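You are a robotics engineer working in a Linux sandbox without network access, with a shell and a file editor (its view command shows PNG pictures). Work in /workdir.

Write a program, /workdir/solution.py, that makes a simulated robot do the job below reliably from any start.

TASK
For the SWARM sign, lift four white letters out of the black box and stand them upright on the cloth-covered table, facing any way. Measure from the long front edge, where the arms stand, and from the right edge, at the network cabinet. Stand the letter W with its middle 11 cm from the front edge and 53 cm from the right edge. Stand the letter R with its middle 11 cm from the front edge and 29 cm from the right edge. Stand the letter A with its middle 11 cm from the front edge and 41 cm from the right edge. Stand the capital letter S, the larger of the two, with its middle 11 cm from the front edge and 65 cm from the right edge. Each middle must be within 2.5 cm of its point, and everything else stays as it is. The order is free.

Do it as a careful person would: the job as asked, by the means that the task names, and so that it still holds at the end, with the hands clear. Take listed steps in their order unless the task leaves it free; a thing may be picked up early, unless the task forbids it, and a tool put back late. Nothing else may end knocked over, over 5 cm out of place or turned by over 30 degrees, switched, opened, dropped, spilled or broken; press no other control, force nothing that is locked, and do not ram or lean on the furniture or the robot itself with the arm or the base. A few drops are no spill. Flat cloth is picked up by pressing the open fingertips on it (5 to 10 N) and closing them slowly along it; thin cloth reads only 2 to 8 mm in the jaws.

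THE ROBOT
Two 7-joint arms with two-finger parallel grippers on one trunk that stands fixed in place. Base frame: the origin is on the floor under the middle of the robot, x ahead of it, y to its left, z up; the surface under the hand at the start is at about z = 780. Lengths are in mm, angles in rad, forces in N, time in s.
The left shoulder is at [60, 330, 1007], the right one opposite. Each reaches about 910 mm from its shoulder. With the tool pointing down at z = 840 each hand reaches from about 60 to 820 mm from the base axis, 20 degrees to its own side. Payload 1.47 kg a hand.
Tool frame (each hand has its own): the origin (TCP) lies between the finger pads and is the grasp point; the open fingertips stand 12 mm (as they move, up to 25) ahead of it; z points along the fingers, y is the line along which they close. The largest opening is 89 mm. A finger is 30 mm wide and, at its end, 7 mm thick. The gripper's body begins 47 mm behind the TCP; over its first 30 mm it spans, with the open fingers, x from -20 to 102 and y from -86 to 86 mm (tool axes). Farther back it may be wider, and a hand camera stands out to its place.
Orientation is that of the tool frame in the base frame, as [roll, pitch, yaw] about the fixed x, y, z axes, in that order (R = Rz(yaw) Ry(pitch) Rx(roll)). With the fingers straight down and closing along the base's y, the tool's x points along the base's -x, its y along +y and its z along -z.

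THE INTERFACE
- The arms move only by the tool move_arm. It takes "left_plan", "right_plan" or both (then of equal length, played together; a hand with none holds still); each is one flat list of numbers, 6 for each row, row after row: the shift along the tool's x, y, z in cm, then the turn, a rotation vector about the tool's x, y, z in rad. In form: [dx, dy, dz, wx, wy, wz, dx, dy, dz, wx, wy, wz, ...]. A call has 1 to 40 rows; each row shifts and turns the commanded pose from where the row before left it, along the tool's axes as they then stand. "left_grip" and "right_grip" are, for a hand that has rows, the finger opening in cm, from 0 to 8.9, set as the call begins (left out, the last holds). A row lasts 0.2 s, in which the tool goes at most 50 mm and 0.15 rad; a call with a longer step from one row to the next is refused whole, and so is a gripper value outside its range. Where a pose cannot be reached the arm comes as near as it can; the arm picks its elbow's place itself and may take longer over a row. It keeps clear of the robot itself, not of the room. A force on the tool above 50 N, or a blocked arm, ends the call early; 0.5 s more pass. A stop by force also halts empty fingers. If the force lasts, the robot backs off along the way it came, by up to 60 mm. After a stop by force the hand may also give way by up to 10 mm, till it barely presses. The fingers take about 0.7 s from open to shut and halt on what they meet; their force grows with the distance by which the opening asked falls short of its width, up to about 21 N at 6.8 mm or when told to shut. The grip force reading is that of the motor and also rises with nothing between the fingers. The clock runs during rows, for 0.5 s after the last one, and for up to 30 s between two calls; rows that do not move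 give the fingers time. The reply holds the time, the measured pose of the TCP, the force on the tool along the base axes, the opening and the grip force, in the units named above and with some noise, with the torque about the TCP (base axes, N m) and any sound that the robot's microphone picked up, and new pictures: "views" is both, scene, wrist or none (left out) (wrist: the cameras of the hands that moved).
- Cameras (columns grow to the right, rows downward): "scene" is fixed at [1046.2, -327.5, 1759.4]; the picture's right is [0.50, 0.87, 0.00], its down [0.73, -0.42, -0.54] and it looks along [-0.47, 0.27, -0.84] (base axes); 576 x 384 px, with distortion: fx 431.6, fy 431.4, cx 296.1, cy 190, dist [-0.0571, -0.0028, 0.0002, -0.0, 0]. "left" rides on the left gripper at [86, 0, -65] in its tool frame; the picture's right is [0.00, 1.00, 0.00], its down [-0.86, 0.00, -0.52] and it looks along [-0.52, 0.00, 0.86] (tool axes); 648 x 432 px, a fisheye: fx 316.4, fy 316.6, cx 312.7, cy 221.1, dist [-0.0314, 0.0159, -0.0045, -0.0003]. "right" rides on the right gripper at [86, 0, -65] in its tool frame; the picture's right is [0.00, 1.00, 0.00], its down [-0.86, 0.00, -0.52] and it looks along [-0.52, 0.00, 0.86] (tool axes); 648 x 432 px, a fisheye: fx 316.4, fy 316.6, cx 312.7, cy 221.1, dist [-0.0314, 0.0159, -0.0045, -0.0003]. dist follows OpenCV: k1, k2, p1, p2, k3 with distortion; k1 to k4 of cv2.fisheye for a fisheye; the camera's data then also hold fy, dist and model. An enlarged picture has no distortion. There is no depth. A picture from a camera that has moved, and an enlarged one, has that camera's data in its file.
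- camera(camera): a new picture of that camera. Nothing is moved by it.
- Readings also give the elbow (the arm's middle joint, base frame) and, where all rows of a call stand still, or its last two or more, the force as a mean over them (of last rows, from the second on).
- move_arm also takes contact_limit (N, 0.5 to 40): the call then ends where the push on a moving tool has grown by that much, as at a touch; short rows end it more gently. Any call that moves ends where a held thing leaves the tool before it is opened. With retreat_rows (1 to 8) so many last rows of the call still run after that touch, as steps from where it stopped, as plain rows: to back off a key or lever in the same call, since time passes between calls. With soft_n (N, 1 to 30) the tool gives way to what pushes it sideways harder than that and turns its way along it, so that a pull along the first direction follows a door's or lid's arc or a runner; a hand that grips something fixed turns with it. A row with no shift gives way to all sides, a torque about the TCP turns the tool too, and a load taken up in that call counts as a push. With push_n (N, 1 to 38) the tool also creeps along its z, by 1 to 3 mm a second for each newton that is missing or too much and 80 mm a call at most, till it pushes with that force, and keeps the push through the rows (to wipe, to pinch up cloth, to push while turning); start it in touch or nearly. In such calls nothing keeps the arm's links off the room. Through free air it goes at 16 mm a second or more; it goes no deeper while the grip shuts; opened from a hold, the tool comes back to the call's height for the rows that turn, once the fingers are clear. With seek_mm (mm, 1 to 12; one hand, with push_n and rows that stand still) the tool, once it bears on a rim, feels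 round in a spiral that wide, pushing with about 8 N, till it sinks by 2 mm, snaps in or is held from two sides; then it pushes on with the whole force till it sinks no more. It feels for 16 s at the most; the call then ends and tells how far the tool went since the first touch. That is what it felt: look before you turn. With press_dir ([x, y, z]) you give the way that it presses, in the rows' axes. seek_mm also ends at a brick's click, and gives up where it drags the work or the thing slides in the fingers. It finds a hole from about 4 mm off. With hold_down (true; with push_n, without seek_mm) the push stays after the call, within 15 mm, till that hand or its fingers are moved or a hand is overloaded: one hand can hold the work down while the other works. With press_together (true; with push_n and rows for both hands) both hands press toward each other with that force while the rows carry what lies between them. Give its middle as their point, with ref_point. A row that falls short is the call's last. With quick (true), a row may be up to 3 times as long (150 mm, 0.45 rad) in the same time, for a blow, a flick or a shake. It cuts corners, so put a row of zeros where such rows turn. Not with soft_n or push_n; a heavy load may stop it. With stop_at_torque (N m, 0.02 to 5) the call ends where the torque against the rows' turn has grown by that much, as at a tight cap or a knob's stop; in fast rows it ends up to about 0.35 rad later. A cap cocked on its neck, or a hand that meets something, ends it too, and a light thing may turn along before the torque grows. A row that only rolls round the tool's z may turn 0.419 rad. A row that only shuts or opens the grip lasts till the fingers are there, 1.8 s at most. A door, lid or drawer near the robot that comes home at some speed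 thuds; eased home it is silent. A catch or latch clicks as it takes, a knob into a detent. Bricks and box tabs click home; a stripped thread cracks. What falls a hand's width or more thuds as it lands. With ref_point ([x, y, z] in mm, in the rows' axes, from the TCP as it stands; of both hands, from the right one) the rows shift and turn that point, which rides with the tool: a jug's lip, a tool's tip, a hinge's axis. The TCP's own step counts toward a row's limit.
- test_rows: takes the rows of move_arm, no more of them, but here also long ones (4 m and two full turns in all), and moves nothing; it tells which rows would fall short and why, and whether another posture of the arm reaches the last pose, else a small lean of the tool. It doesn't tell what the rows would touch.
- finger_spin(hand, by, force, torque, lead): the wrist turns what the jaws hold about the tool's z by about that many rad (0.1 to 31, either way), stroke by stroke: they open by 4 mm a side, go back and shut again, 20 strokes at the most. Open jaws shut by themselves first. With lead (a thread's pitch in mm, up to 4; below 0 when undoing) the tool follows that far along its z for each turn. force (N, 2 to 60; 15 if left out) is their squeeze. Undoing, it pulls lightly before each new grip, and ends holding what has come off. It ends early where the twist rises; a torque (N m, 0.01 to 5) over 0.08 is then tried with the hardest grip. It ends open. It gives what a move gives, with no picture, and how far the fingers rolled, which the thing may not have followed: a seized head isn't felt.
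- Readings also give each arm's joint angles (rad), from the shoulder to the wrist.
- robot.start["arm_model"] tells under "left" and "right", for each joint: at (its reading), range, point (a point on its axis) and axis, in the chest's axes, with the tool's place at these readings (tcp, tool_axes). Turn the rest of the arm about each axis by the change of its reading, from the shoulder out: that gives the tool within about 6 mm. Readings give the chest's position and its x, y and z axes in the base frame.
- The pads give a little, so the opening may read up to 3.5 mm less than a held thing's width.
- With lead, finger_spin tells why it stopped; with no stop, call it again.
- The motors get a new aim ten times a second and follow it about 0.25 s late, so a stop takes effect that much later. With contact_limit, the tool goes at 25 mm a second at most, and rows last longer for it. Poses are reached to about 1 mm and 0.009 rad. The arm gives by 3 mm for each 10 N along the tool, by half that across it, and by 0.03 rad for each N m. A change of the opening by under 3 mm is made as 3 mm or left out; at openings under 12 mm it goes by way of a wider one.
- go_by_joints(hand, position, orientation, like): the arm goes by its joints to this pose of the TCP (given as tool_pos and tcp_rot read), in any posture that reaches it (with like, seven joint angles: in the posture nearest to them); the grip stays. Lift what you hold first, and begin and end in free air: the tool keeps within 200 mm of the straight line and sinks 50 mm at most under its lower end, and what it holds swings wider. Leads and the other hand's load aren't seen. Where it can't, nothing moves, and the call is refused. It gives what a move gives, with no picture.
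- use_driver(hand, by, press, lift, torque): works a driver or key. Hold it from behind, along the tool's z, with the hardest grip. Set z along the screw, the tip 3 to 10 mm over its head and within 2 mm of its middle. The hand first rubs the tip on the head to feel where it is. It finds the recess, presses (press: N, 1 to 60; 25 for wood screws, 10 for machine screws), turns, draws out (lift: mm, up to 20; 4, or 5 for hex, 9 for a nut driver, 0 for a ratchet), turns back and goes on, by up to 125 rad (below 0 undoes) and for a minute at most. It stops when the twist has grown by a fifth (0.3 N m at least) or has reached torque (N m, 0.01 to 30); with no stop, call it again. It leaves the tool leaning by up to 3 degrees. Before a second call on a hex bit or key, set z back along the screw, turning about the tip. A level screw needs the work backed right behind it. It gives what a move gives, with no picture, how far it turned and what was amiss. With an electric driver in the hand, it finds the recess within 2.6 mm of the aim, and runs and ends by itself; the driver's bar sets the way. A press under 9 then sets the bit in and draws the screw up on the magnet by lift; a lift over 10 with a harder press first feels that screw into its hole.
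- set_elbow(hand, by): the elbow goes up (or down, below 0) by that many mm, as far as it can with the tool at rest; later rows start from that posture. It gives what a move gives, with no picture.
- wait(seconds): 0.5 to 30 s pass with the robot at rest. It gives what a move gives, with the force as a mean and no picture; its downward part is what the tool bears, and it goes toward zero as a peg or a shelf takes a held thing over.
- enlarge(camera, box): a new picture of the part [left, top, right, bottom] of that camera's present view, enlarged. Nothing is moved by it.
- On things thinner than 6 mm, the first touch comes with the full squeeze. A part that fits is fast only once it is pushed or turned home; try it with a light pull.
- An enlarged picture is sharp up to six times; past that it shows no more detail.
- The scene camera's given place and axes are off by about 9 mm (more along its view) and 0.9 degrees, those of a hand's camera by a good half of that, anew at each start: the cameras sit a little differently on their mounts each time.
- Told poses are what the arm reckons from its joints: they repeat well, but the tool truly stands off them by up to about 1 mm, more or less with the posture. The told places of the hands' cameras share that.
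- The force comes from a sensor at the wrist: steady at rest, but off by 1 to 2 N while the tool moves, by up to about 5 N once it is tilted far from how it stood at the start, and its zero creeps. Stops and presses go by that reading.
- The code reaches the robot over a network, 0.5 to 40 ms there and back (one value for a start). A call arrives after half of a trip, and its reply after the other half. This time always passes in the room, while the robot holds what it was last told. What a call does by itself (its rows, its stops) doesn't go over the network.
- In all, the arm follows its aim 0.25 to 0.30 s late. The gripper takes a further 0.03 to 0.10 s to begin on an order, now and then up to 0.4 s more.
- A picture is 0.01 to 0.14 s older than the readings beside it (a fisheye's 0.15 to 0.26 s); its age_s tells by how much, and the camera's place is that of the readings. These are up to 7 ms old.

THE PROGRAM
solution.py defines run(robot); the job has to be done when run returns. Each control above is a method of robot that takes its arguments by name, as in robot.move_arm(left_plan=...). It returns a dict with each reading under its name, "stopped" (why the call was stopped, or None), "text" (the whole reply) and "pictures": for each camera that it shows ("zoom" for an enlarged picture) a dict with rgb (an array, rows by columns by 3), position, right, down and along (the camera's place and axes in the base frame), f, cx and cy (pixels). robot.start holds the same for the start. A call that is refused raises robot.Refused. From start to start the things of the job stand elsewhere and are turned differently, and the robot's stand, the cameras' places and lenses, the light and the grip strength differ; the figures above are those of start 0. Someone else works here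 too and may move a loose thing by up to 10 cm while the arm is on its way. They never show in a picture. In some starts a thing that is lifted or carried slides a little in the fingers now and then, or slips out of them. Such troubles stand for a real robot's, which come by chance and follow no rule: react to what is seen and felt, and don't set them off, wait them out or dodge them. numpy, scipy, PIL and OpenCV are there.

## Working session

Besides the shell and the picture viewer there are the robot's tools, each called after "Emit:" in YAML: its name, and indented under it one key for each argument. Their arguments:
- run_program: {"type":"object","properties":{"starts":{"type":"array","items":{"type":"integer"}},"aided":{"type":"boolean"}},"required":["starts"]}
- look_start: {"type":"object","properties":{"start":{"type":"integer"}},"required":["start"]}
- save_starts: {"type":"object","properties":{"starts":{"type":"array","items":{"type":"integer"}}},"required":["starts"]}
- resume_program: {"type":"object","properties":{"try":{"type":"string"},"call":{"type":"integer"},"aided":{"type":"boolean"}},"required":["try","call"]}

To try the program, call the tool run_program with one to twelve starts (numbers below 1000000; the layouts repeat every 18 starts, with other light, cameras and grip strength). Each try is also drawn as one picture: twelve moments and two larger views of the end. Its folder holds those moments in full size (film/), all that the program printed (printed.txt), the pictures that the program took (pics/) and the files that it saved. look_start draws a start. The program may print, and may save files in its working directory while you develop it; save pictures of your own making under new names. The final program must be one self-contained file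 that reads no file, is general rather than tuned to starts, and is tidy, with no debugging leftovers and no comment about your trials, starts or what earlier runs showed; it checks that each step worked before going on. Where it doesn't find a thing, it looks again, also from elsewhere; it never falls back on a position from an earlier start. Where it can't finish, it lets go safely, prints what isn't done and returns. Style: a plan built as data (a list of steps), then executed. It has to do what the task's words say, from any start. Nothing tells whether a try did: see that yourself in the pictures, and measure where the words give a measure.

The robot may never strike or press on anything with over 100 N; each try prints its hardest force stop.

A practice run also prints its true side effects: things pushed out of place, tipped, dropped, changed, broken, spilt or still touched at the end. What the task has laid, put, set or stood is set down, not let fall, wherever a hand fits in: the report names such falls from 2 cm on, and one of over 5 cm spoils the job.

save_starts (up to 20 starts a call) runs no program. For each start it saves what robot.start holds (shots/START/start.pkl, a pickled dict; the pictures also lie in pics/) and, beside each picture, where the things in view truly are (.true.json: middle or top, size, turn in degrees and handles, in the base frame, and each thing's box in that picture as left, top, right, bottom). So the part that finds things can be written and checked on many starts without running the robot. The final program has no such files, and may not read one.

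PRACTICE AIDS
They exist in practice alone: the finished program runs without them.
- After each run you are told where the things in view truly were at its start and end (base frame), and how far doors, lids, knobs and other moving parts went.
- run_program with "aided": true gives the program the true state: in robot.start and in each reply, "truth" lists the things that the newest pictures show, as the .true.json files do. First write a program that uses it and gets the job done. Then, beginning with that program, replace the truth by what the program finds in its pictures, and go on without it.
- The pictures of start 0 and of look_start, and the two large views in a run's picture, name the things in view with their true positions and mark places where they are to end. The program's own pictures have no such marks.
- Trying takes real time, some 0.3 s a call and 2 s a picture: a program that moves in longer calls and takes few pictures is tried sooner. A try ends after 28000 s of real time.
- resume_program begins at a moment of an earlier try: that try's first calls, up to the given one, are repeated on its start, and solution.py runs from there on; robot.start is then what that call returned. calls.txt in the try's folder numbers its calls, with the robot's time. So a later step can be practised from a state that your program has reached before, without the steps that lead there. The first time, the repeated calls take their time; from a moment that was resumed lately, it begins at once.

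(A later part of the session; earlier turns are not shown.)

```bash
cd /workdir && cat src/10_head.py src/20_shapes.py
```

```text
"""Lifts the letters W, A, R and S out of their box and stands them in a row on the table.

Lengths are in mm and angles in rad. A pose is a 4 x 4 matrix in the base frame. A letter's own
axes are x across its face, y through its thickness and z up; its origin is its middle.
"""
import itertools
from collections import namedtuple

import cv2
import numpy as np
from scipy import ndimage
from scipy.optimize import least_squares
from scipy.spatial import ConvexHull
from scipy.spatial.transform import Rotation

# The job: where each letter's middle goes, from the table's front edge and its right edge.
GOALS = {"W": (110, 530), "A": (110, 410), "R": (110, 290), "S": (110, 650)}

# The shapes of the things. Letters are outlines (outer loop, then holes) with a thickness.
THICKNESS = 40.0
OUTLINES = {
    "W": [[(-38.1, 30), (-21.9, 30), (-16.1, -4.7), (-7.9, 30), (7.9, 30), (16.1, -4.7), (21.9, 30),
           (38.1, 30), (25.4, -30), (8.1, -30), (0, 6.2), (-8.1, -30), (-25.4, -30)]],
    "A": [[(-10.1, 30), (10.1, 30), (32, -30), (13.2, -30), (10.3, -19.8), (-10.3, -19.8),
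           (-13.2, -30), (-32, -30)],
          [(0, 15.6), (-7, -7.6), (7, -7.6)]],
    "R": [[(-28.6, 30), (8.9, 30), (14.1, 29.1), (19.3, 26.6), (23.4, 21.9), (25.3, 17.5), (25.8, 13.4),
           (24.9, 7.8), (21.9, 2.5), (17, -1.5), (11.9, -3.3), (28.6, -30), (7.4, -30), (-6.5, -5.5),
           (-10.1, -5.5), (-10.1, -30), (-28.6, -30)],
          [(-10.4, 18.8), (-10.4, 5.1), (1.5, 5.1), (5.5, 6.9), (7.1, 10.7), (7, 14.5), (4.7, 17.5),
           (1, 18.8)]],
    "S": [[(8.6, 11.5), (7.2, 15.7), (2.6, 18.2), (-4.1, 18.1), (-7.3, 16.6), (-8.3, 13.5), (-6.9, 10),
           (-2.9, 7.7), (8.9, 3.8), (16.3, 1.1), (21.9, -2.3), (25.5, -7.4), (26.5, -13), (24.9, -19.3),
           (20.7, -24.6), (14.8, -28.4), (7.5, -30), (-7, -30), (-12, -29.3), (-17.3, -27),
           (-22.4, -22.7), (-25.5, -17.2), (-26.5, -11.7), (-9.4, -10.5), (-7.9, -15.4), (-2.6, -18.4),
           (4.5, -18.4), (8, -16.3), (9.2, -13), (7.8, -9.6), (3.8, -7.5), (-8.8, -3.6), (-16.2, -0.7),
           (-20.9, 2.9), (-23.7, 7.8), (-24.6, 13), (-23.7, 18.2), (-20.9, 23), (-16.2, 26.9),
           (-10.3, 29.3), (-3.6, 30), (6.7, 30), (11.9, 28.7), (17.1, 26), (21, 22.3), (23.7, 17.5),
           (25, 13)]],
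}
OUTLINES["s"] = [0.72 * np.array(OUTLINES["S"][0])]
BOX_HALF = np.array([100.0, 67.0])      # half the rim's outer length and width
BOX_WALL = 6.0                          # the rim's width
BOX_BULGE = np.array([22.0, 6.0])       # how far the soft sides may stand out below the rim
BOX_FLOOR, BOX_RIM = 42.0, 94.0         # heights over the table

# The robot.
TABLE_HEIGHT = 780.0                    # roughly; it is felt for
WIDE_OPEN = 88.0
ARM_LENGTH = 636.0                      # from shoulder to wrist, a little short of stretched
X, Y, Z = np.eye(3)
DOWN = np.diag([-1.0, 1.0, -1.0])       # the tool pointing down, its camera looking ahead


# ---------------------------------------------------------------------------------- geometry

def turn(vector):
    return Rotation.from_rotvec(vector).as_matrix()


def turn_vector(matrix):
    return Rotation.from_matrix(matrix[:3, :3]).as_rotvec()


def pose(position=(0, 0, 0), axes=np.eye(3)):
    result = np.eye(4)
    result[:3, :3], result[:3, 3] = axes, position
    return result


def inverse(frame):
    return pose(-frame[:3, :3].T @ frame[:3, 3], frame[:3, :3].T)


def moved(frame, shift=(0, 0, 0), rotation=None):
    """The pose shifted, and turned about its own origin, in the base's axes."""
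    axes = frame[:3, :3] if rotation is None else turn(rotation) @ frame[:3, :3]
    return pose(frame[:3, 3] + shift, axes)


def to_base(frame, points):
    return points @ frame[:3, :3].T + frame[:3, 3]


def to_local(frame, points):
    return (points - frame[:3, 3]) @ frame[:3, :3]


def unit(vectors):
    return vectors / np.maximum(np.linalg.norm(vectors, axis=-1, keepdims=True), 1e-9)


def swing_between(start, end):
    """The shortest turn that takes one direction to another."""
    axis = np.cross(start, end)
    return unit(axis) * np.arctan2(np.linalg.norm(axis), start @ end)


def grid(*axes):
    return np.stack(np.meshgrid(*axes, indexing="ij"), -1).reshape(-1, len(axes))


def along(start, end, step):
    """Points spread evenly over a line, clear of its ends."""
    count = max(1, round(np.linalg.norm(end - start) / step))
    return start + np.outer((np.arange(count) + 0.5) / count, end - start)


def outside(excesses):
    """Signed distance to a body, from the signed distances to its mutually square bounds."""
    excesses = np.stack(excesses)
    return np.linalg.norm(np.maximum(excesses, 0), axis=0) + np.minimum(excesses.max(0), 0)


def fingertip(opening):
    """How far the fingertips stand ahead of the TCP: the fingers swing on 55 mm links."""
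    return np.sqrt(55.0 ** 2 - (opening / 2 - 9) ** 2) - 30


def gripper_blocks(opening):
    """The gripper as blocks (low corner, high corner) in the tool's frame; the pads come first."""
    tip, inner = fingertip(opening), opening / 2
    finger = [((-15, inner, tip - 40), (15, inner + 7.5, tip)),
              ((-9, inner + 7.5, tip - 40), (9, inner + 14, tip - 8)),
              ((-16, inner, tip - 50), (16, inner + 21, tip - 39)),
              ((-16, inner - 8, tip - 66), (16, inner + 35, tip - 50)),
              ((-12, 45, -92), (12, inner / 2 + 65, tip - 66))]
    blocks = []
    for (x0, y0, z0), (x1, y1, z1) in finger:
        blocks += [((x0, y0, z0), (x1, y1, z1)), ((x0, -y1, z0), (x1, -y0, z1))]
    blocks += [((-22, -51, -80), (22, 51, -47)), ((-40, -53, -170), (40, 53, -80)),
               ((40, -20, -105), (104, 20, -50)), ((-55, -55, -300), (55, 55, -170))]
    return np.array(blocks, float)


# ------------------------------------------------------------------------------------ shapes

class Edges(namedtuple("Edges", "points tangents first second sharp")):
    """Points on a body's edges, with the edge's direction and the normals of its two faces."""

    @classmethod
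    def of(cls, lines, step):
        rows = [(point, unit(end - start), first, second, sharp)
                for start, end, first, second, sharp in lines for point in along(start, end, step)]
        return cls(*map(np.array, zip(*rows)))

    def shown(self, eye):
        """Those that make a line in a picture taken from there: creases and the silhouette."""
        sight = eye - self.points
        first, second = (sight * self.first).sum(1) > 0, (sight * self.second).sum(1) > 0
        return np.where(self.sharp, first | second, first != second)


class Letter:
    CELL, REACH = 0.25, 60.0        # the raster that holds the distance to the outline

    def __init__(self, loops):
        loops = [np.array(loop, float) for loop in loops]
        size = int(2 * self.REACH / self.CELL) + 1
        filled = np.zeros((size, size), np.uint8)
        cv2.fillPoly(filled, [np.round((loop[:, ::-1] + self.REACH) / self.CELL).astype(np.int32)
                              for loop in loops])
        self.field = self.CELL * (ndimage.distance_transform_edt(1 - filled)
                                  - ndimage.distance_transform_edt(filled) + filled)
        weight = np.array(ndimage.center_of_mass(filled)) * self.CELL - self.REACH
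        self.balance = np.array([weight[0], 0, weight[1]])
        lines, skin, half = [], [], Y * THICKNESS / 2
        for loop in loops:
            corners = np.insert(loop, 1, 0, axis=1)
            following = np.roll(corners, -1, 0)
            normals = unit(np.cross(following - corners, Y))
            for start, end, normal, before in zip(corners, following, normals, np.roll(normals, 1, 0)):
                lines += [(start + side * half, end + side * half, normal, side * Y, True) for side in (1, -1)]
                lines.append((start - half, start + half, normal, before, normal @ before < 0.75))
                skin += [point + depth * half for point in [start, *along(start, end, 6)]
                         for depth in np.linspace(-1, 1, 5)]
        self.edges = Edges.of(lines, 3)
        self.skin = np.array(skin)
        self.half_size = np.abs(self.skin).max(0)
        self.rests = self._rests(loops[0], weight)

    @staticmethod
    def _rests(outline, weight):
        """The ways it can lie on a level surface at height 0, upright first."""
        rests = [pose(Z * THICKNESS / 2, turn(X * side * np.pi / 2)) for side in (1, -1)]
        hull = ConvexHull(outline)
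        for ends, (out_x, out_z, offset) in zip(outline[hull.simplices], hull.equations):
            margins = (ends - weight) @ (-out_z, out_x)
            if margins.min() < -4 and margins.max() > 4:
                rests.append(pose(-Z * offset, turn(Y * np.arctan2(out_x, -out_z))))
        return sorted(rests, key=lambda rest: -rest[2, 2])

    def distance(self, points):
        cells = (points[..., ::2] + self.REACH) / self.CELL
        inner = np.clip(np.round(cells), 0, len(self.field) - 1).astype(int)
        flat = self.field[inner[..., 0], inner[..., 1]] + self.CELL * np.abs(cells - inner).max(-1)
        return outside([flat, np.abs(points[..., 1]) - THICKNESS / 2])


class Box:
    """The open box. Its origin is on the table under the middle of the rim."""

    def __init__(self):
        corners = np.array([(1, 1), (-1, 1), (-1, -1), (1, -1)]) * BOX_HALF
        corners = np.insert(corners, 2, BOX_RIM - BOX_WALL / 2, axis=1)
        lines = []
        for start, end in zip(corners, np.roll(corners, -1, 0)):
            way = unit(end - start)
            lines.append((start + 6 * way, end - 6 * way, Z, np.cross(way, Z), False))
        self.edges = Edges.of(lines, 3)
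        self.half_size = np.array([*BOX_HALF, BOX_RIM])
        self.rests = [pose()]

    @staticmethod
    def distance(points):
        x, y, z = np.abs(points[..., 0]), np.abs(points[..., 1]), points[..., 2]
        sag = np.clip(1 - z / BOX_RIM, 0, 1)
        body = outside([x - BOX_HALF[0] - sag * BOX_BULGE[0], y - BOX_HALF[1] - sag * BOX_BULGE[1], z - BOX_RIM])
        hollow = outside([x - BOX_HALF[0] + BOX_WALL, y - BOX_HALF[1] + BOX_WALL, BOX_FLOOR - z])
        return np.maximum(body, -hollow)


SHAPES = {name: Letter(loops) for name, loops in OUTLINES.items()}
LETTERS = list(SHAPES)
SHAPES["box"] = Box()


def ray_spans(low, high, starts, steps):
    """For rays start + t * step, the range of t within 0 to 1 that lies in a block."""
    steps = np.where(np.abs(steps) < 1e-9, 1e-9, steps)
    near, far = (low - starts) / steps, (high - starts) / steps
    return np.maximum(np.minimum(near, far).max(-1), 0), np.minimum(np.maximum(near, far).min(-1), 1)


def hidden(points, eye, things):
    """Which points the things (name: pose) hide from the eye."""
    result = np.zeros(len(points), bool)
    for name, frame in things.items():
        shape, starts = SHAPES[name], to_local(frame, points)
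        steps = to_local(frame, eye) - starts
        enter, leave = ray_spans(-shape.half_size, shape.half_size, starts, steps)
        rays = np.flatnonzero((enter < leave) & ~result)
        shares = np.linspace(enter[rays], leave[rays], 24)[..., None]
        result[rays] = (shape.distance(starts[rays] + shares * steps[rays]) < -0.3).any(0)
    return result
```

```bash
cd /workdir && cat src/30_view.py src/40_fit.py dev/lib.py dev/t1.py
```

```text
# ---------------------------------------------------------------------------------- pictures

class View:
    """One picture of a hand's fisheye camera, with the lines that it shows."""
    SLOTS = 8       # lines are sorted into so many directions

    def __init__(self, picture, tool, opening, mount):
        self.picture, self.tool, self.opening, self.mount = picture, tool, opening, mount
        axes = np.column_stack([picture[key] for key in ("right", "down", "along")])
        self.told = pose(picture["position"], Rotation.from_matrix(axes).as_matrix())
        self.grey = picture["rgb"].astype(np.float32).mean(2)
        self.smooth = cv2.GaussianBlur(self.grey, (0, 0), 1.0)
        self._find_lines()

    def _find_lines(self):
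        """For each direction and pixel: the nearest point of a line in that direction, and its distance."""
        slope_x, slope_y = (cv2.Sobel(self.smooth, cv2.CV_32F, *order) / 8 for order in ((1, 0), (0, 1)))
        slope = np.hypot(slope_x, slope_y)
        noise = np.median(slope[self.smooth > 8])
        lines = cv2.Canny(np.int16(slope_x * 64), np.int16(slope_y * 64),
                          64 * (1.6 * noise + 0.7), 64 * (3 * noise + 1.5), L2gradient=True) > 0
        rows, columns = np.nonzero(lines)
        normals = unit(np.column_stack([slope_x[lines], slope_y[lines]]))
        before, at, after = (self.sample(slope, np.column_stack([columns, rows]) + k * normals) for k in (-1, 0, 1))
        peak = np.clip((before - after) / np.minimum(2 * (before - 2 * at + after), -1e-6), -0.6, 0.6)
        points = np.column_stack([columns, rows]) + peak[:, None] * normals
        directions = np.arctan2(normals[:, 1], normals[:, 0]) / np.pi * self.SLOTS
        self.nearest, self.gap = [], []
        for slot in range(self.SLOTS):
            alike = np.abs((directions - slot + self.SLOTS / 2) % self.SLOTS - self.SLOTS / 2) < 1.1
            blank, places = np.ones(lines.shape, bool), np.zeros((*lines.shape, 2), np.float32)
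            blank[rows[alike], columns[alike]] = False
            places[rows[alike], columns[alike]] = points[alike]
            gap, source = ndimage.distance_transform_edt(blank, return_indices=True)
            self.nearest.append(places[source[0], source[1]])
            self.gap.append(gap.astype(np.float32))
        self.nearest, self.gap = np.array(self.nearest), np.array(self.gap)

    @staticmethod
    def sample(image, pixels):
        return ndimage.map_coordinates(image, [pixels[..., 1], pixels[..., 0]], order=1, mode="nearest")

    @property
    def camera(self):
        """The camera's true pose. The mount's error is shared by all views of one hand."""
        return self.told @ pose(self.mount[:3], turn(self.mount[3:]))

    def project(self, points, camera=None):
        lens = self.picture
        local = to_local((self.camera if camera is None else camera).astype(points.dtype), points)
        radius = np.hypot(local[..., 0], local[..., 1]) + 1e-6
        angle = np.arctan2(radius, local[..., 2])
        k1, k2, k3, k4 = map(float, lens["dist"][:4])
        square = np.minimum(angle, 1.3) ** 2
        scale = angle * (1 + square * (k1 + square * (k2 + square * (k3 + square * k4)))) / radius
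        return np.stack([lens["cx"] + lens["f"] * scale * local[..., 0],
                         lens["cy"] + lens["fy"] * scale * local[..., 1]], -1)

    def within(self, pixels):
        """Which pixels lie in the picture and in the lens's circle."""
        x, y = pixels[..., 0], pixels[..., 1]
        height, width = self.grey.shape
        radius = np.hypot(x - self.picture["cx"], y - self.picture["cy"])
        return (x > 2) & (x < width - 3) & (y > 2) & (y < height - 3) & (radius < 1.02 * self.picture["f"])

    def open_to(self, points):
        """Which points are in the picture and not behind the gripper."""
        starts = to_local(self.tool, points)
        steps = to_local(self.tool, self.camera[:3, 3]) - starts
        clear = self.within(self.project(points))
        for low, high in gripper_blocks(self.opening)[:-2]:
            enter, leave = ray_spans(low - 0.5, high + 0.5, starts, steps)
            clear &= enter >= leave
        return clear

    def line_cells(self, points, tangents):
        """Where pieces of edge appear: pixels, normals in the picture, and indices into gap and nearest."""
        pixels = self.project(points)
        ways = self.project(points + tangents) - pixels
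        normals = np.stack([-ways[..., 1], ways[..., 0]], -1)
        slots = np.round(np.arctan2(normals[..., 1], normals[..., 0]) / np.pi * self.SLOTS).astype(int)
        height, width = self.grey.shape
        cells = (slots % self.SLOTS, np.clip(pixels[..., 1] + 0.5, 0, height - 1).astype(int),
                 np.clip(pixels[..., 0] + 0.5, 0, width - 1).astype(int))
        return pixels, normals, cells

    def map_of(self, points):
        """The log brightness at a lattice of points, and which of them are in view."""
        pixels = self.project(points).astype(np.float32)
        values = cv2.remap(self.smooth, pixels[..., 0], pixels[..., 1], cv2.INTER_LINEAR)
        return np.log(values + 8), self.open_to(points.reshape(-1, 3)).reshape(values.shape)


def lattice(xs, ys, height):
    return grid(xs, ys, [height]).reshape(len(xs), len(ys), 3)


def calibrate(views, table):
    """Corrects the mount of one hand's camera, so that its views agree on the mottling of the cloth."""
    mount, cell, half = views[0].mount, 2.0, 18
    middle = np.mean([view.told[:3, 3] for view in views], 0)
    points = lattice(*(np.arange(-420, 420, cell) + middle[k] for k in (0, 1)), table)

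    def landing(camera, rays):
        rays = rays @ camera[:3, :3].T
        return camera[:2, 3] + rays[:, :2] * (table - camera[2, 3]) / rays[:, 2:]

    def misses(error):
        fix = pose(error[:3], turn(error[3:]))
        gaps = [landing(a.told @ fix, rays_a) - landing(b.told @ fix, rays_b) for a, b, rays_a, rays_b in pairs]
        return np.concatenate([np.concatenate(gaps).ravel(), error / (30, 30, 30, 0.06, 0.06, 0.06)])

    for slack in (18, 3):
        maps, pairs, reach = [], [], half + slack
        for view in views:
            level, seen = view.map_of(points)
            step = np.hypot(*np.gradient(cv2.GaussianBlur(level, (0, 0), 1.5)))
            plain = ndimage.minimum_filter(seen & (step < 0.05), 2 * half + 9)
            maps.append((view, cv2.GaussianBlur(level, (0, 0), 1.2) - cv2.GaussianBlur(level, (0, 0), 6), plain))
        spots = grid(*[np.arange(reach, len(points) - reach, 12)] * 2)
        for (a, map_a, plain_a), (b, map_b, plain_b) in itertools.combinations(maps, 2):
            found = []
            for i, j in spots[(plain_a & plain_b)[tuple(spots.T)]]:
                likeness = cv2.matchTemplate(map_b[i - reach:i + reach + 1, j - reach:j + reach + 1],
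                                             map_a[i - half:i + half + 1, j - half:j + half + 1], cv2.TM_CCOEFF_NORMED)
                p, q = np.unravel_index(likeness.argmax(), likeness.shape)
                if likeness[p, q] > 0.6 and 0 < min(p, q) and max(p, q) < 2 * slack:
                    peaks = [(low - high) / (2 * (low - 2 * top + high) - 1e-9)
                             for low, top, high in (likeness[p - 1:p + 2, q], likeness[p, q - 1:q + 2])]
                    found.append((points[i, j], points[i, j] + cell * np.array([*(np.add((p, q), peaks) - slack), 0])))
            if found:
                found = np.array(found)
                pairs.append((a, b, to_local(a.camera, found[:, 0]), to_local(b.camera, found[:, 1])))
        if sum(len(pair[2]) for pair in pairs) < 40:
            return False
        for tolerance in (3.0, 0.7):
            mount[:] = least_squares(misses, mount, loss="cauchy", f_scale=tolerance,
                                     x_scale=(1, 1, 1, 0.003, 0.003, 0.003)).x
    return np.median(np.abs(misses(mount))) < 1.0


# ---------------------------------------------------------------------------- finding things

def visible_edges(name, frame, others, view):
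    """The points and directions, in the thing's own frame, of the edges that this view should show."""
    edges, eye = SHAPES[name].edges, view.camera[:3, 3]
    chosen = np.flatnonzero(edges.shown(to_local(frame, eye)))
    points = to_base(frame, edges.points[chosen])
    lifted = points + unit(edges.first[chosen] + edges.second[chosen]) @ frame[:3, :3].T * 0.3
    slant = np.abs((unit(eye - points) * (edges.tangents[chosen] @ frame[:3, :3].T)).sum(1))
    keep = view.open_to(points) & (slant < 0.93) & ~hidden(lifted, eye, {**others, name: frame})
    return edges.points[chosen[keep]], edges.tangents[chosen[keep]]


def edge_misses(frame, points, tangents, view):
    """How far, in pixels, each edge point is from a like line: across the edge, and in all."""
    pixels, normals, cells = view.line_cells(to_base(frame, points), tangents @ frame[:3, :3].T)
    normals, offsets = unit(normals), view.nearest[cells] - pixels
    across = (offsets * normals).sum(1)
    return across, np.hypot(across, np.maximum(np.sqrt(np.maximum((offsets ** 2).sum(1) - across ** 2, 0)) - 1, 0)), normals


def fit(name, frame, others, views, free=False, tolerances=(4, 2, 1)):
    """Draws a pose onto the lines in the views. Unless free, it only slides and turns on the level.

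    Returns the pose and the share of its edges that the views show."""
    freedoms = [0, 1, 2, 3, 4, 5] if free else [0, 1, 5]
    damping = np.diag(np.array([0.5, 0.5, 0.5, 400, 400, 400])[freedoms])
    for tolerance in tolerances:
        edges = [(view, *visible_edges(name, frame, others, view)) for view in views]
        edges = [entry for entry in edges if len(entry[1])]
        if not edges:
            return frame, 0.0
        for _ in range(3):
            normal, pull = damping.copy(), 0
            for view, points, tangents in edges:
                across, total, normals = edge_misses(frame, points, tangents, view)
                places = to_base(frame, points)
                pixels = view.project(places + np.array([0 * X, X, Y, Z])[:, None])
                push = ((pixels[1:] - pixels[0]) * normals).sum(2).T
                effect = np.hstack([push, np.cross(places - frame[:3, 3], push)])[:, freedoms]
                weights = 1 / (1 + (total / tolerance) ** 2) ** 2
                normal += effect.T @ (effect * weights[:, None])
                pull = pull + effect.T @ (weights * across)
            change = np.zeros(6)
            change[freedoms] = np.linalg.solve(normal, pull)
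            frame = moved(frame, change[:3], change[3:])
    totals = np.concatenate([edge_misses(frame, points, tangents, view)[1] for view, points, tangents in edges])
    return frame, np.exp(-(totals / 1.5) ** 2 / 2).sum() / (len(totals) + 10)


import glob,pickle,time,sys
src=''.join(open(f).read() for f in sorted(glob.glob('/workdir/src/*.py')))
exec(compile(src,'solution','exec'))
NAMES={'letter w':'W','letter a':'A','letter r':'R','capital letter s':'S','small letter s':'s','letter box':'box'}
def load(run):
    S=pickle.load(open(f'/workdir/runs/{run}/shots.pkl','rb')); M={'left':np.zeros(6),'right':np.zeros(6)}
    for s in S: s['mk']=(lambda s=s: View(s['pic'],pose(s['p'],s['R']),s['opening'],M[s['hand']]))
    return S,M
def truth(tr):
    out={}
    for t in tr:
        if t['name'] in NAMES:
            n=NAMES[t['name']]; out[n]=pose(t['centre'],turn(Z*np.radians(t['yaw'])))
            if n=='box': out[n]=moved(out[n],(0,10,-47))
    return out
def draw(view,things,scale=2,lines=False):
    im=cv2.resize((255*(view.picture['rgb'][:,:,::-1]/255.)**.6).astype(np.uint8),None,fx=scale,fy=scale,interpolation=cv2.INTER_CUBIC)
    if lines:
        r,c=np.nonzero(view.gap.min(0)==0); im[(r*scale+scale//2).astype(int),(c*scale+scale//2).astype(int)]=(255,0,0)
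    for n,f in things.items():
        p,t=visible_edges(n,f,{k:v for k,v in things.items() if k!=n},view)
        if not len(p): continue
        tot=edge_misses(f,p,t,view)[1]
        for u,e in zip(view.project(to_base(f,p)),tot): cv2.circle(im,tuple(((u+.5)*scale*16-8).astype(int)),18,(0,200,0) if e<1.5 else (0,0,255),-1,cv2.LINE_AA,4)
        u=view.project(f[:3,3]); cv2.putText(im,n,tuple((u*scale).astype(int)),0,.8,(255,0,255),2)
    return im
def tile(ims,n):
    ims=list(ims)
    while len(ims)%n: ims.append(ims[0]*0)
    return np.vstack([np.hstack(ims[i:i+n]) for i in range(0,len(ims),n)])
np.set_printoptions(precision=2,suppress=True,linewidth=170)
from lib import *
print({n:len(SHAPES[n].rests) for n in LETTERS},{n:len(SHAPES[n].edges.points) for n in SHAPES})
for run in ['008_start6','008_start4','008_start7','008_start16','008_start13','008_start2','007_start10']:
    S,M=load(run); t0=time.time()
    ok=[calibrate([s['mk']() for s in S if s['tag']=='calib' and s['hand']==h],780) for h in M]
    B=[s for s in S if s['tag']=='box']; V=[s['mk']() for s in B]; T=truth(B[0]['truth'])
    m=M[B[0]['hand']]; print(run,ok,m[:3],np.degrees(m[3:]),round(time.time()-t0,1))
    F=dict(T); out=[]
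    for n in T:
        f,sc=fit(n,T[n],{k:v for k,v in F.items() if k!=n},V,free=n!='box'); F[n]=f
        out.append(f"{n} {f[:3,3]-T[n][:3,3]} {np.degrees(turn_vector(f@inverse(T[n]))).round(1)} {sc:.2f}")
    print('   '+' | '.join(out[:3])+'\n   '+' | '.join(out[3:]))
    if run=='008_start6': cv2.imwrite('/tmp/a.png',tile([draw(v,F,3,True)[100:1000,450:1400] for v in V],2))
```

```bash
cd /workdir && cat dev/motion.py dev/collect.py
```

```text
import numpy as np, pickle, cv2
from scipy.spatial.transform import Rotation
UP=np.array([0,0,1.])
DOWN=np.diag([-1.,1,-1])
CAM=np.array([86.,0,-65]); ALONG=np.array([-.518,0,.8554])
def turn(v): return Rotation.from_rotvec(v).as_matrix()
def turn_vector(R): return Rotation.from_matrix(R).as_rotvec()
def down(yaw=0., lean=0.): return turn(yaw*UP)@DOWN@turn([0,lean,0])
def tip(g): return np.sqrt(55**2-(g/2-9)**2)-30
class Hand:
    def __init__(s,robot,name,log):
        s.robot=robot;s.name=name;s.side=1 if name=='left' else -1;s.log=log
        s.shoulder=np.array([60,330*s.side,1007.]); s.take(robot.start); s.aim=(s.p,s.R)
    def take(s,r):
        s.reply=r; s.p=np.array(r[s.name+'_tool_pos']); s.R=Rotation.from_euler('xyz',r[s.name+'_tcp_rot']).as_matrix()
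        s.opening=r[s.name+'_gripper_width']; s.j=r[s.name+'_joint angles']
    def stretch(s,p,R):
        v=R.T@(s.shoulder-p); return np.hypot(np.hypot(v[0],v[1])-76,v[2]+247)
    def angles(s,p,R):
        z=R[:,2]; ax=np.cross(-UP,z); n=np.linalg.norm(ax); sw=ax/max(n,1e-9)*np.arctan2(n,-z[2])
        Q=turn(-sw)@R@DOWN; psi=np.arctan2(Q[1,0],Q[0,0])
        w=p-247*z-s.shoulder; al=np.arctan2(w[1],w[0]); rel=(s.side*(psi-al))%(2*np.pi)
        return sw,al,rel
    def note(s,what,p,R):
        s.log.append(f"{s.reply['time_s']} {what} {s.name} {np.round(p,1)} err {(s.p-p).round(1)} {np.linalg.norm(turn_vector(s.R.T@R)):.3f} {str(s.reply['stopped'])[:20]} {s.opening} {s.j} st {s.stretch(p,R):.0f} rel {s.angles(p,R)[2]-np.pi:.2f}")
    def swing(s,p,R):
        p=np.array(p,float); sw,al,rel=s.angles(p,R)
        like=[-s.side*al,.3,0,1.6,0,1.2,rel-np.pi]
        s.take(s.robot.go_by_joints(hand=s.name,position=[float(v) for v in p],orientation=[float(v) for v in Rotation.from_matrix(R).as_euler('xyz')],like=[float(v) for v in like]))
        s.aim=(p,R); s.note('swing',p,R)
    def go(s,p,R,grip=None,step=40,still=0,**k):
        p=np.array(p,float); p0,Q=s.aim
        s0,a0,r0=s.angles(p0,Q); s1,a1,r1=s.angles(p,R); y0=a0+s.side*r0; y1=a1+s.side*r1
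        n=int(max(1,np.ceil(np.linalg.norm(p-p0)/step),np.ceil((np.linalg.norm(s1-s0)+abs(y1-y0))/.14)))
        rows=[]
        for i in range(1,n+1):
            f=i/n; N=turn(s0+f*(s1-s0))@down(y0+f*(y1-y0))
            rows.append([float(v) for v in list(Q.T@(p-p0)/n/10)+list(turn_vector(Q.T@N))]); Q=N
        rows+=[[0.]*6]*still
        for i in range(0,len(rows),40):
            kw={s.name+'_plan':sum(rows[i:i+40],[])}
            if grip is not None: kw[s.name+'_grip']=grip/10
            s.take(s.robot.move_arm(**kw,**k))
            if s.reply['stopped']: break
        s.aim=(p,R) if not s.reply['stopped'] and np.linalg.norm(s.p-p)<3 else (s.p,s.R)
        s.note('go',p,R)
        return s.reply
    def grip(s,g):
        s.take(s.robot.move_arm(**{s.name+'_plan':[0.]*6,s.name+'_grip':g/10}))
    def snap(s,tag,shots):
        s.take(s.robot.move_arm(**{s.name+'_plan':[0.]*6},views='wrist'))
        shots.append(dict(tag=tag,hand=s.name,p=s.p,R=s.R,opening=s.opening,pic=s.reply['pictures'][s.name],truth=s.reply.get('truth')))
        return shots[-1]
def project(pic,P):
    d=P-pic['position']; x=d@pic['right']; y=d@pic['down']; z=d@pic['along']
    r=np.hypot(x,y); th=np.arctan2(r,z); s=th/np.maximum(r,1e-9)
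    return np.stack([pic['cx']+pic['f']*x*s,pic['cy']+pic['fy']*y*s],-1)
def viewpose(h,c,yaw,lean,dist):
    out=(c-h.shoulder)*[1,1,0]; out/=np.linalg.norm(out)
    for a in np.arange(0,.9,.05):
        R=turn(a*np.cross(out,UP))@down(h.side*yaw,lean)
        p=c-R@CAM-R@turn([0,.12,0])@ALONG*dist
        if h.stretch(p,R)<630: break
    return p,R
def run(robot):
    log=[];shots=[]
    H={n:Hand(robot,n,log) for n in('left','right')}
    T={t['name']:t for t in robot.start['truth']}
    def upd(h):
        for t in h.reply['truth']: T[t['name']]=t
    def survey(h,c,tag):
        for yaw,lean in [(0.1,.05),(1.57,.15),(3.14,.3),(4.71,.15)]:
            h.swing(*viewpose(h,c,yaw,lean,260)); h.snap(tag,shots); upd(h)
    try:
        for h in H.values():
            s=h.side
            for x,y,z,yaw,lean in [(430,250,1100,.3,0),(500,180,1060,1.6,0),(640,250,1040,3.1,.35),(520,330,1080,4.6,0)]:
                h.swing([x,s*y,z],down(s*yaw,lean)); h.snap('calib',shots)
            h.swing([330,s*400,1100],down(s*.9))
        c=np.array(T['letter box']['centre'])+[0,0,35]
        h=H['left' if c[1]>0 else 'right']; s=h.side
        survey(h,c,'box')
        if MODE=='look': return
        k=0; spots={}
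        for name,shift in [('letter w',None),('letter a',[0,-20,0]),('letter r',[20,-90,0]),('capital letter s',None),('small letter s',[-20,0,0])]:
            for stage in (['shallow'] if shift and name[0]!='s' else [])+['deep']:
                for attempt in range(3):
                    t=T[name]; top=t['foot_top_z'][1]; cc=np.array(t['centre'])
                    R=min([down(np.radians(t['yaw'])+f) for f in(0,np.pi)],key=lambda R:abs(h.angles(cc,R)[2]-2.5))
                    p=cc*[1,1,0]+[0,0,top+24-(6.5 if stage=='shallow' else 25)]
                    if attempt==0 and h.p[2]>945: h.swing([p[0]-30,p[1],1000],R)
                    h.go([p[0],p[1],940],R,grip=46 if stage=='shallow' else 54)
                    h.go([p[0],p[1],882+24+6],R); h.snap('hover '+name,shots); upd(h)
                    if np.abs(np.array(T[name]['centre'])-cc).max()>2: log.append('MOVED'); continue
                    if h.go(p,R,contact_limit=3,step=5)['stopped']:
                        h.go([p[0],p[1],940],R); h.snap('touched',shots); upd(h); continue
                    h.snap('around '+name,shots)
                    break
                h.grip(0)
                if stage=='shallow':
                    h.go(p+[0,0,3],R); s1=np.array([0,shift[1],3.]); h.go(p+s1,R,step=10); s1[0]=shift[0]; h.go(p+s1,R,step=10)
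                    h.go(p+s1-[0,0,6],R,contact_limit=2,step=1); h.grip(48); h.go(p+s1+[0,0,30],R); h.snap('shifted',shots); upd(h)
            h.go(p+[0,0,85],R,step=20); h.snap('held '+name,shots)
            g=np.array([[520,-160],[520,-60],[520,40],[430,330],[430,430]][k]+[p[2]-42.]) if MODE=='photo' else np.array([450+40*(k%2),s*(-120+120*k),p[2]-42.]); k+=1
            Q=down(s*1.57+(0 if MODE=='photo' else k))
            h.go([g[0],g[1],p[2]+85],Q,step=30)
            if MODE=='drop':
                Q=Q@turn([[.9,0,0],[0,-.9,0],[0,-.8,0],[-.9,0,0],[0,-.9,0]][k-1])
                h.go(g+[0,0,50],Q); h.grip(88); h.go(g+[0,0,130],Q)
            else:
                h.go(g+[0,0,30],Q); h.go(g-[0,0,4],Q,contact_limit=2,step=3); h.grip(60); h.go(g+[0,0,130],Q)
            h.snap('placed '+name,shots); upd(h); spots[name]=g
            h.go(g+[0,0,170],Q)
            if k in(1,2,3): survey(h,c,'box%d'%k)
        h.grip(88)
        for name in spots:
            cc=np.array(T[name]['centre'])
            if MODE=='photo':
                al=np.arctan2(*(cc-h.shoulder)[1::-1])
                R=down(0 if abs(al)>.3 else .35,-.45); p=cc-R@CAM-R@ALONG*230
                h.swing(p+[0,0,110],R); h.go(p,R); sh=h.snap('front '+name,shots); u=project(sh['pic'],cc)
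                sh['zoom']=robot.enlarge(camera=h.name,box=[int(u[0]-75),int(u[1]-75),int(u[0]+75),int(u[1]+75)])['pictures']['zoom']
                h.go(p+[0,0,110],R)
            else: survey(h,cc,'table '+name)
    finally:
        pickle.dump(shots,open('shots.pkl','wb')); open('log.txt','w').write('\n'.join(log))
```

```bash
cd /workdir && python - <<'E'
s=open('src/20_shapes.py').read()
s=s.replace("""                              for loop in loops])
        self.field""","""                              for loop in loops], 1)
        self.field""")
open('src/20_shapes.py','w').write(s)
E
cd dev && rm -f /tmp/a.png && time python t1.py
```

```text
{'W': 6, 'A': 6, 'R': 6, 'S': 5, 's': 5} {'W': 447, 'A': 337, 'R': 541, 'S': 819, 's': 757, 'box': 208}
008_start6 [np.True_, np.True_] [-2.89  3.64  7.  ] [-0.38 -0.09 -0.26] 18.5
   W [-0.4   1.09  0.04] [0.9 0.1 0.2] 0.87 | R [-1.01 -0.2  -0.03] [-0.3  1.5  0.6] 0.80 | A [-0.42  0.27  0.23] [ 0.2  0.3 -0.1] 0.91
   S [-0.58 -0.14  0.74] [-0.7 -0.1 -0.2] 0.83 | s [-0.88  0.71  0.78] [ 0.9 -2.1  0.3] 0.79 | box [ 0.8  -0.65  0.  ] [0.  0.  0.1] 0.79
008_start4 [np.True_, np.True_] [ -0.95   3.02 -11.7 ] [-0.29  0.18 -0.23] 19.3
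   W [1.52 1.78 0.26] [ 0.4 -0.2  0.1] 0.85 | R [ 0.82  0.69 -0.05] [-1.5  1.5  0.1] 0.76 | A [1.36 1.31 0.75] [ 0.1  0.2 -0.8] 0.89
   S [1.2  0.79 1.25] [-2.9  0.5 -0.3] 0.86 | s [1.03 1.22 0.62] [-0.  -1.5 -0.4] 0.77 | box [-0.45  1.59  0.  ] [ 0.   0.  -0.1] 0.73
008_start7 [np.True_, np.True_] [ 4.25  5.68 -9.63] [ 0.41 -0.12 -0.23] 21.3
   W [ 0.18 -0.07  0.51] [ 0.2  0.1 -0.1] 0.87 | R [ 0.14 -0.15  0.45] [0.4 0.7 0.1] 0.82 | A [ 0.15 -0.31  0.92] [ 0.1  0.2 -0.5] 0.85
   S [ 0.2  -0.73  1.5 ] [-1.6  0.1 -0.5] 0.88 | s [-0.11 -0.57  1.17] [-0.2 -1.5 -0.1] 0.77 | box [ 0.11 -0.17  0.  ] [0.  0.  1.4] 0.69
008_start16 [np.True_, np.True_] [-3.23  4.86  5.99] [-0.42  0.13  0.05] 24.7
   W [-0.28  0.72 -0.06] [ 0.6 -0.1 -0. ] 0.90 | R [-0.18  0.48 -0.31] [ 0.8  0.3 -0.1] 0.85 | A [-0.09  0.21  0.1 ] [-0.1  0.2 -0.1] 0.85
   S [-0.1   0.08  0.2 ] [-0.6 -0.4 -0.3] 0.87 | s [-0.55  0.23  0.54] [ 0.1 -1.7 -0.1] 0.84 | box [ 0.85 -1.17  0.  ] [ 0.  0. -0.] 0.84
008_start13 [np.True_, np.True_] [ 4.05 -1.29 11.84] [-0.25  0.13 -0.56] 24.1
   W [-0.19 -2.08  0.78] [0.1 0.2 0.1] 0.87 | R [ 0.02 -2.85  0.35] [-0.7  0.7  0.4] 0.84 | A [-0.   -2.58  0.53] [-0.4  0.4 -0.7] 0.84
   S [-0.37 -3.12  0.7 ] [-1.6  0.7 -0.1] 0.90 | s [-0.37 -2.85  0.92] [-0.5 -1.  -0.4] 0.81 | box [1.27 2.28 0.  ] [ 0.  0. -0.] 0.73
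008_start2 [np.True_, np.True_] [-2.72 -1.95  5.63] [ 0.15  0.1  -0.09] 24.3
   W [-0.47  0.74  0.34] [ 0.   0.1 -0. ] 0.88 | R [-0.03  0.78  0.26] [ 0.7 -0.2  0.1] 0.76 | A [-0.17  0.57  0.52] [ 0.2  0.3 -0.4] 0.83
   S [-0.7   0.16  1.25] [-1.5  0.8 -0.1] 0.90 | s [-0.75  0.42  0.74] [-0.1 -1.2 -0.2] 0.77 | box [1.12 0.1  0.  ] [0.  0.  0.1] 0.75
007_start10 [np.True_, np.True_] [0.32 0.19 7.15] [ 0.32 -0.09  0.04] 28.3
   W [ 0.41  1.07 -0.41] [ 0.6 -0.1  0. ] 0.88 | R [ 0.22  0.63 -0.38] [-0.   0.3  0.2] 0.77 | A [ 0.21  0.65 -0.14] [ 0.2  0.1 -0.5] 0.87
   S [0.06 0.38 0.34] [-0.6  0.5 -0. ] 0.89 | s [-0.1   1.1   0.11] [ 1.1 -2.4  0.1] 0.76 | box [-1.41 -0.82  0.  ] [ 0.  0. -0.] 0.86
real	2m45.273s
user	2m56.869s
sys	0m3.417s
```

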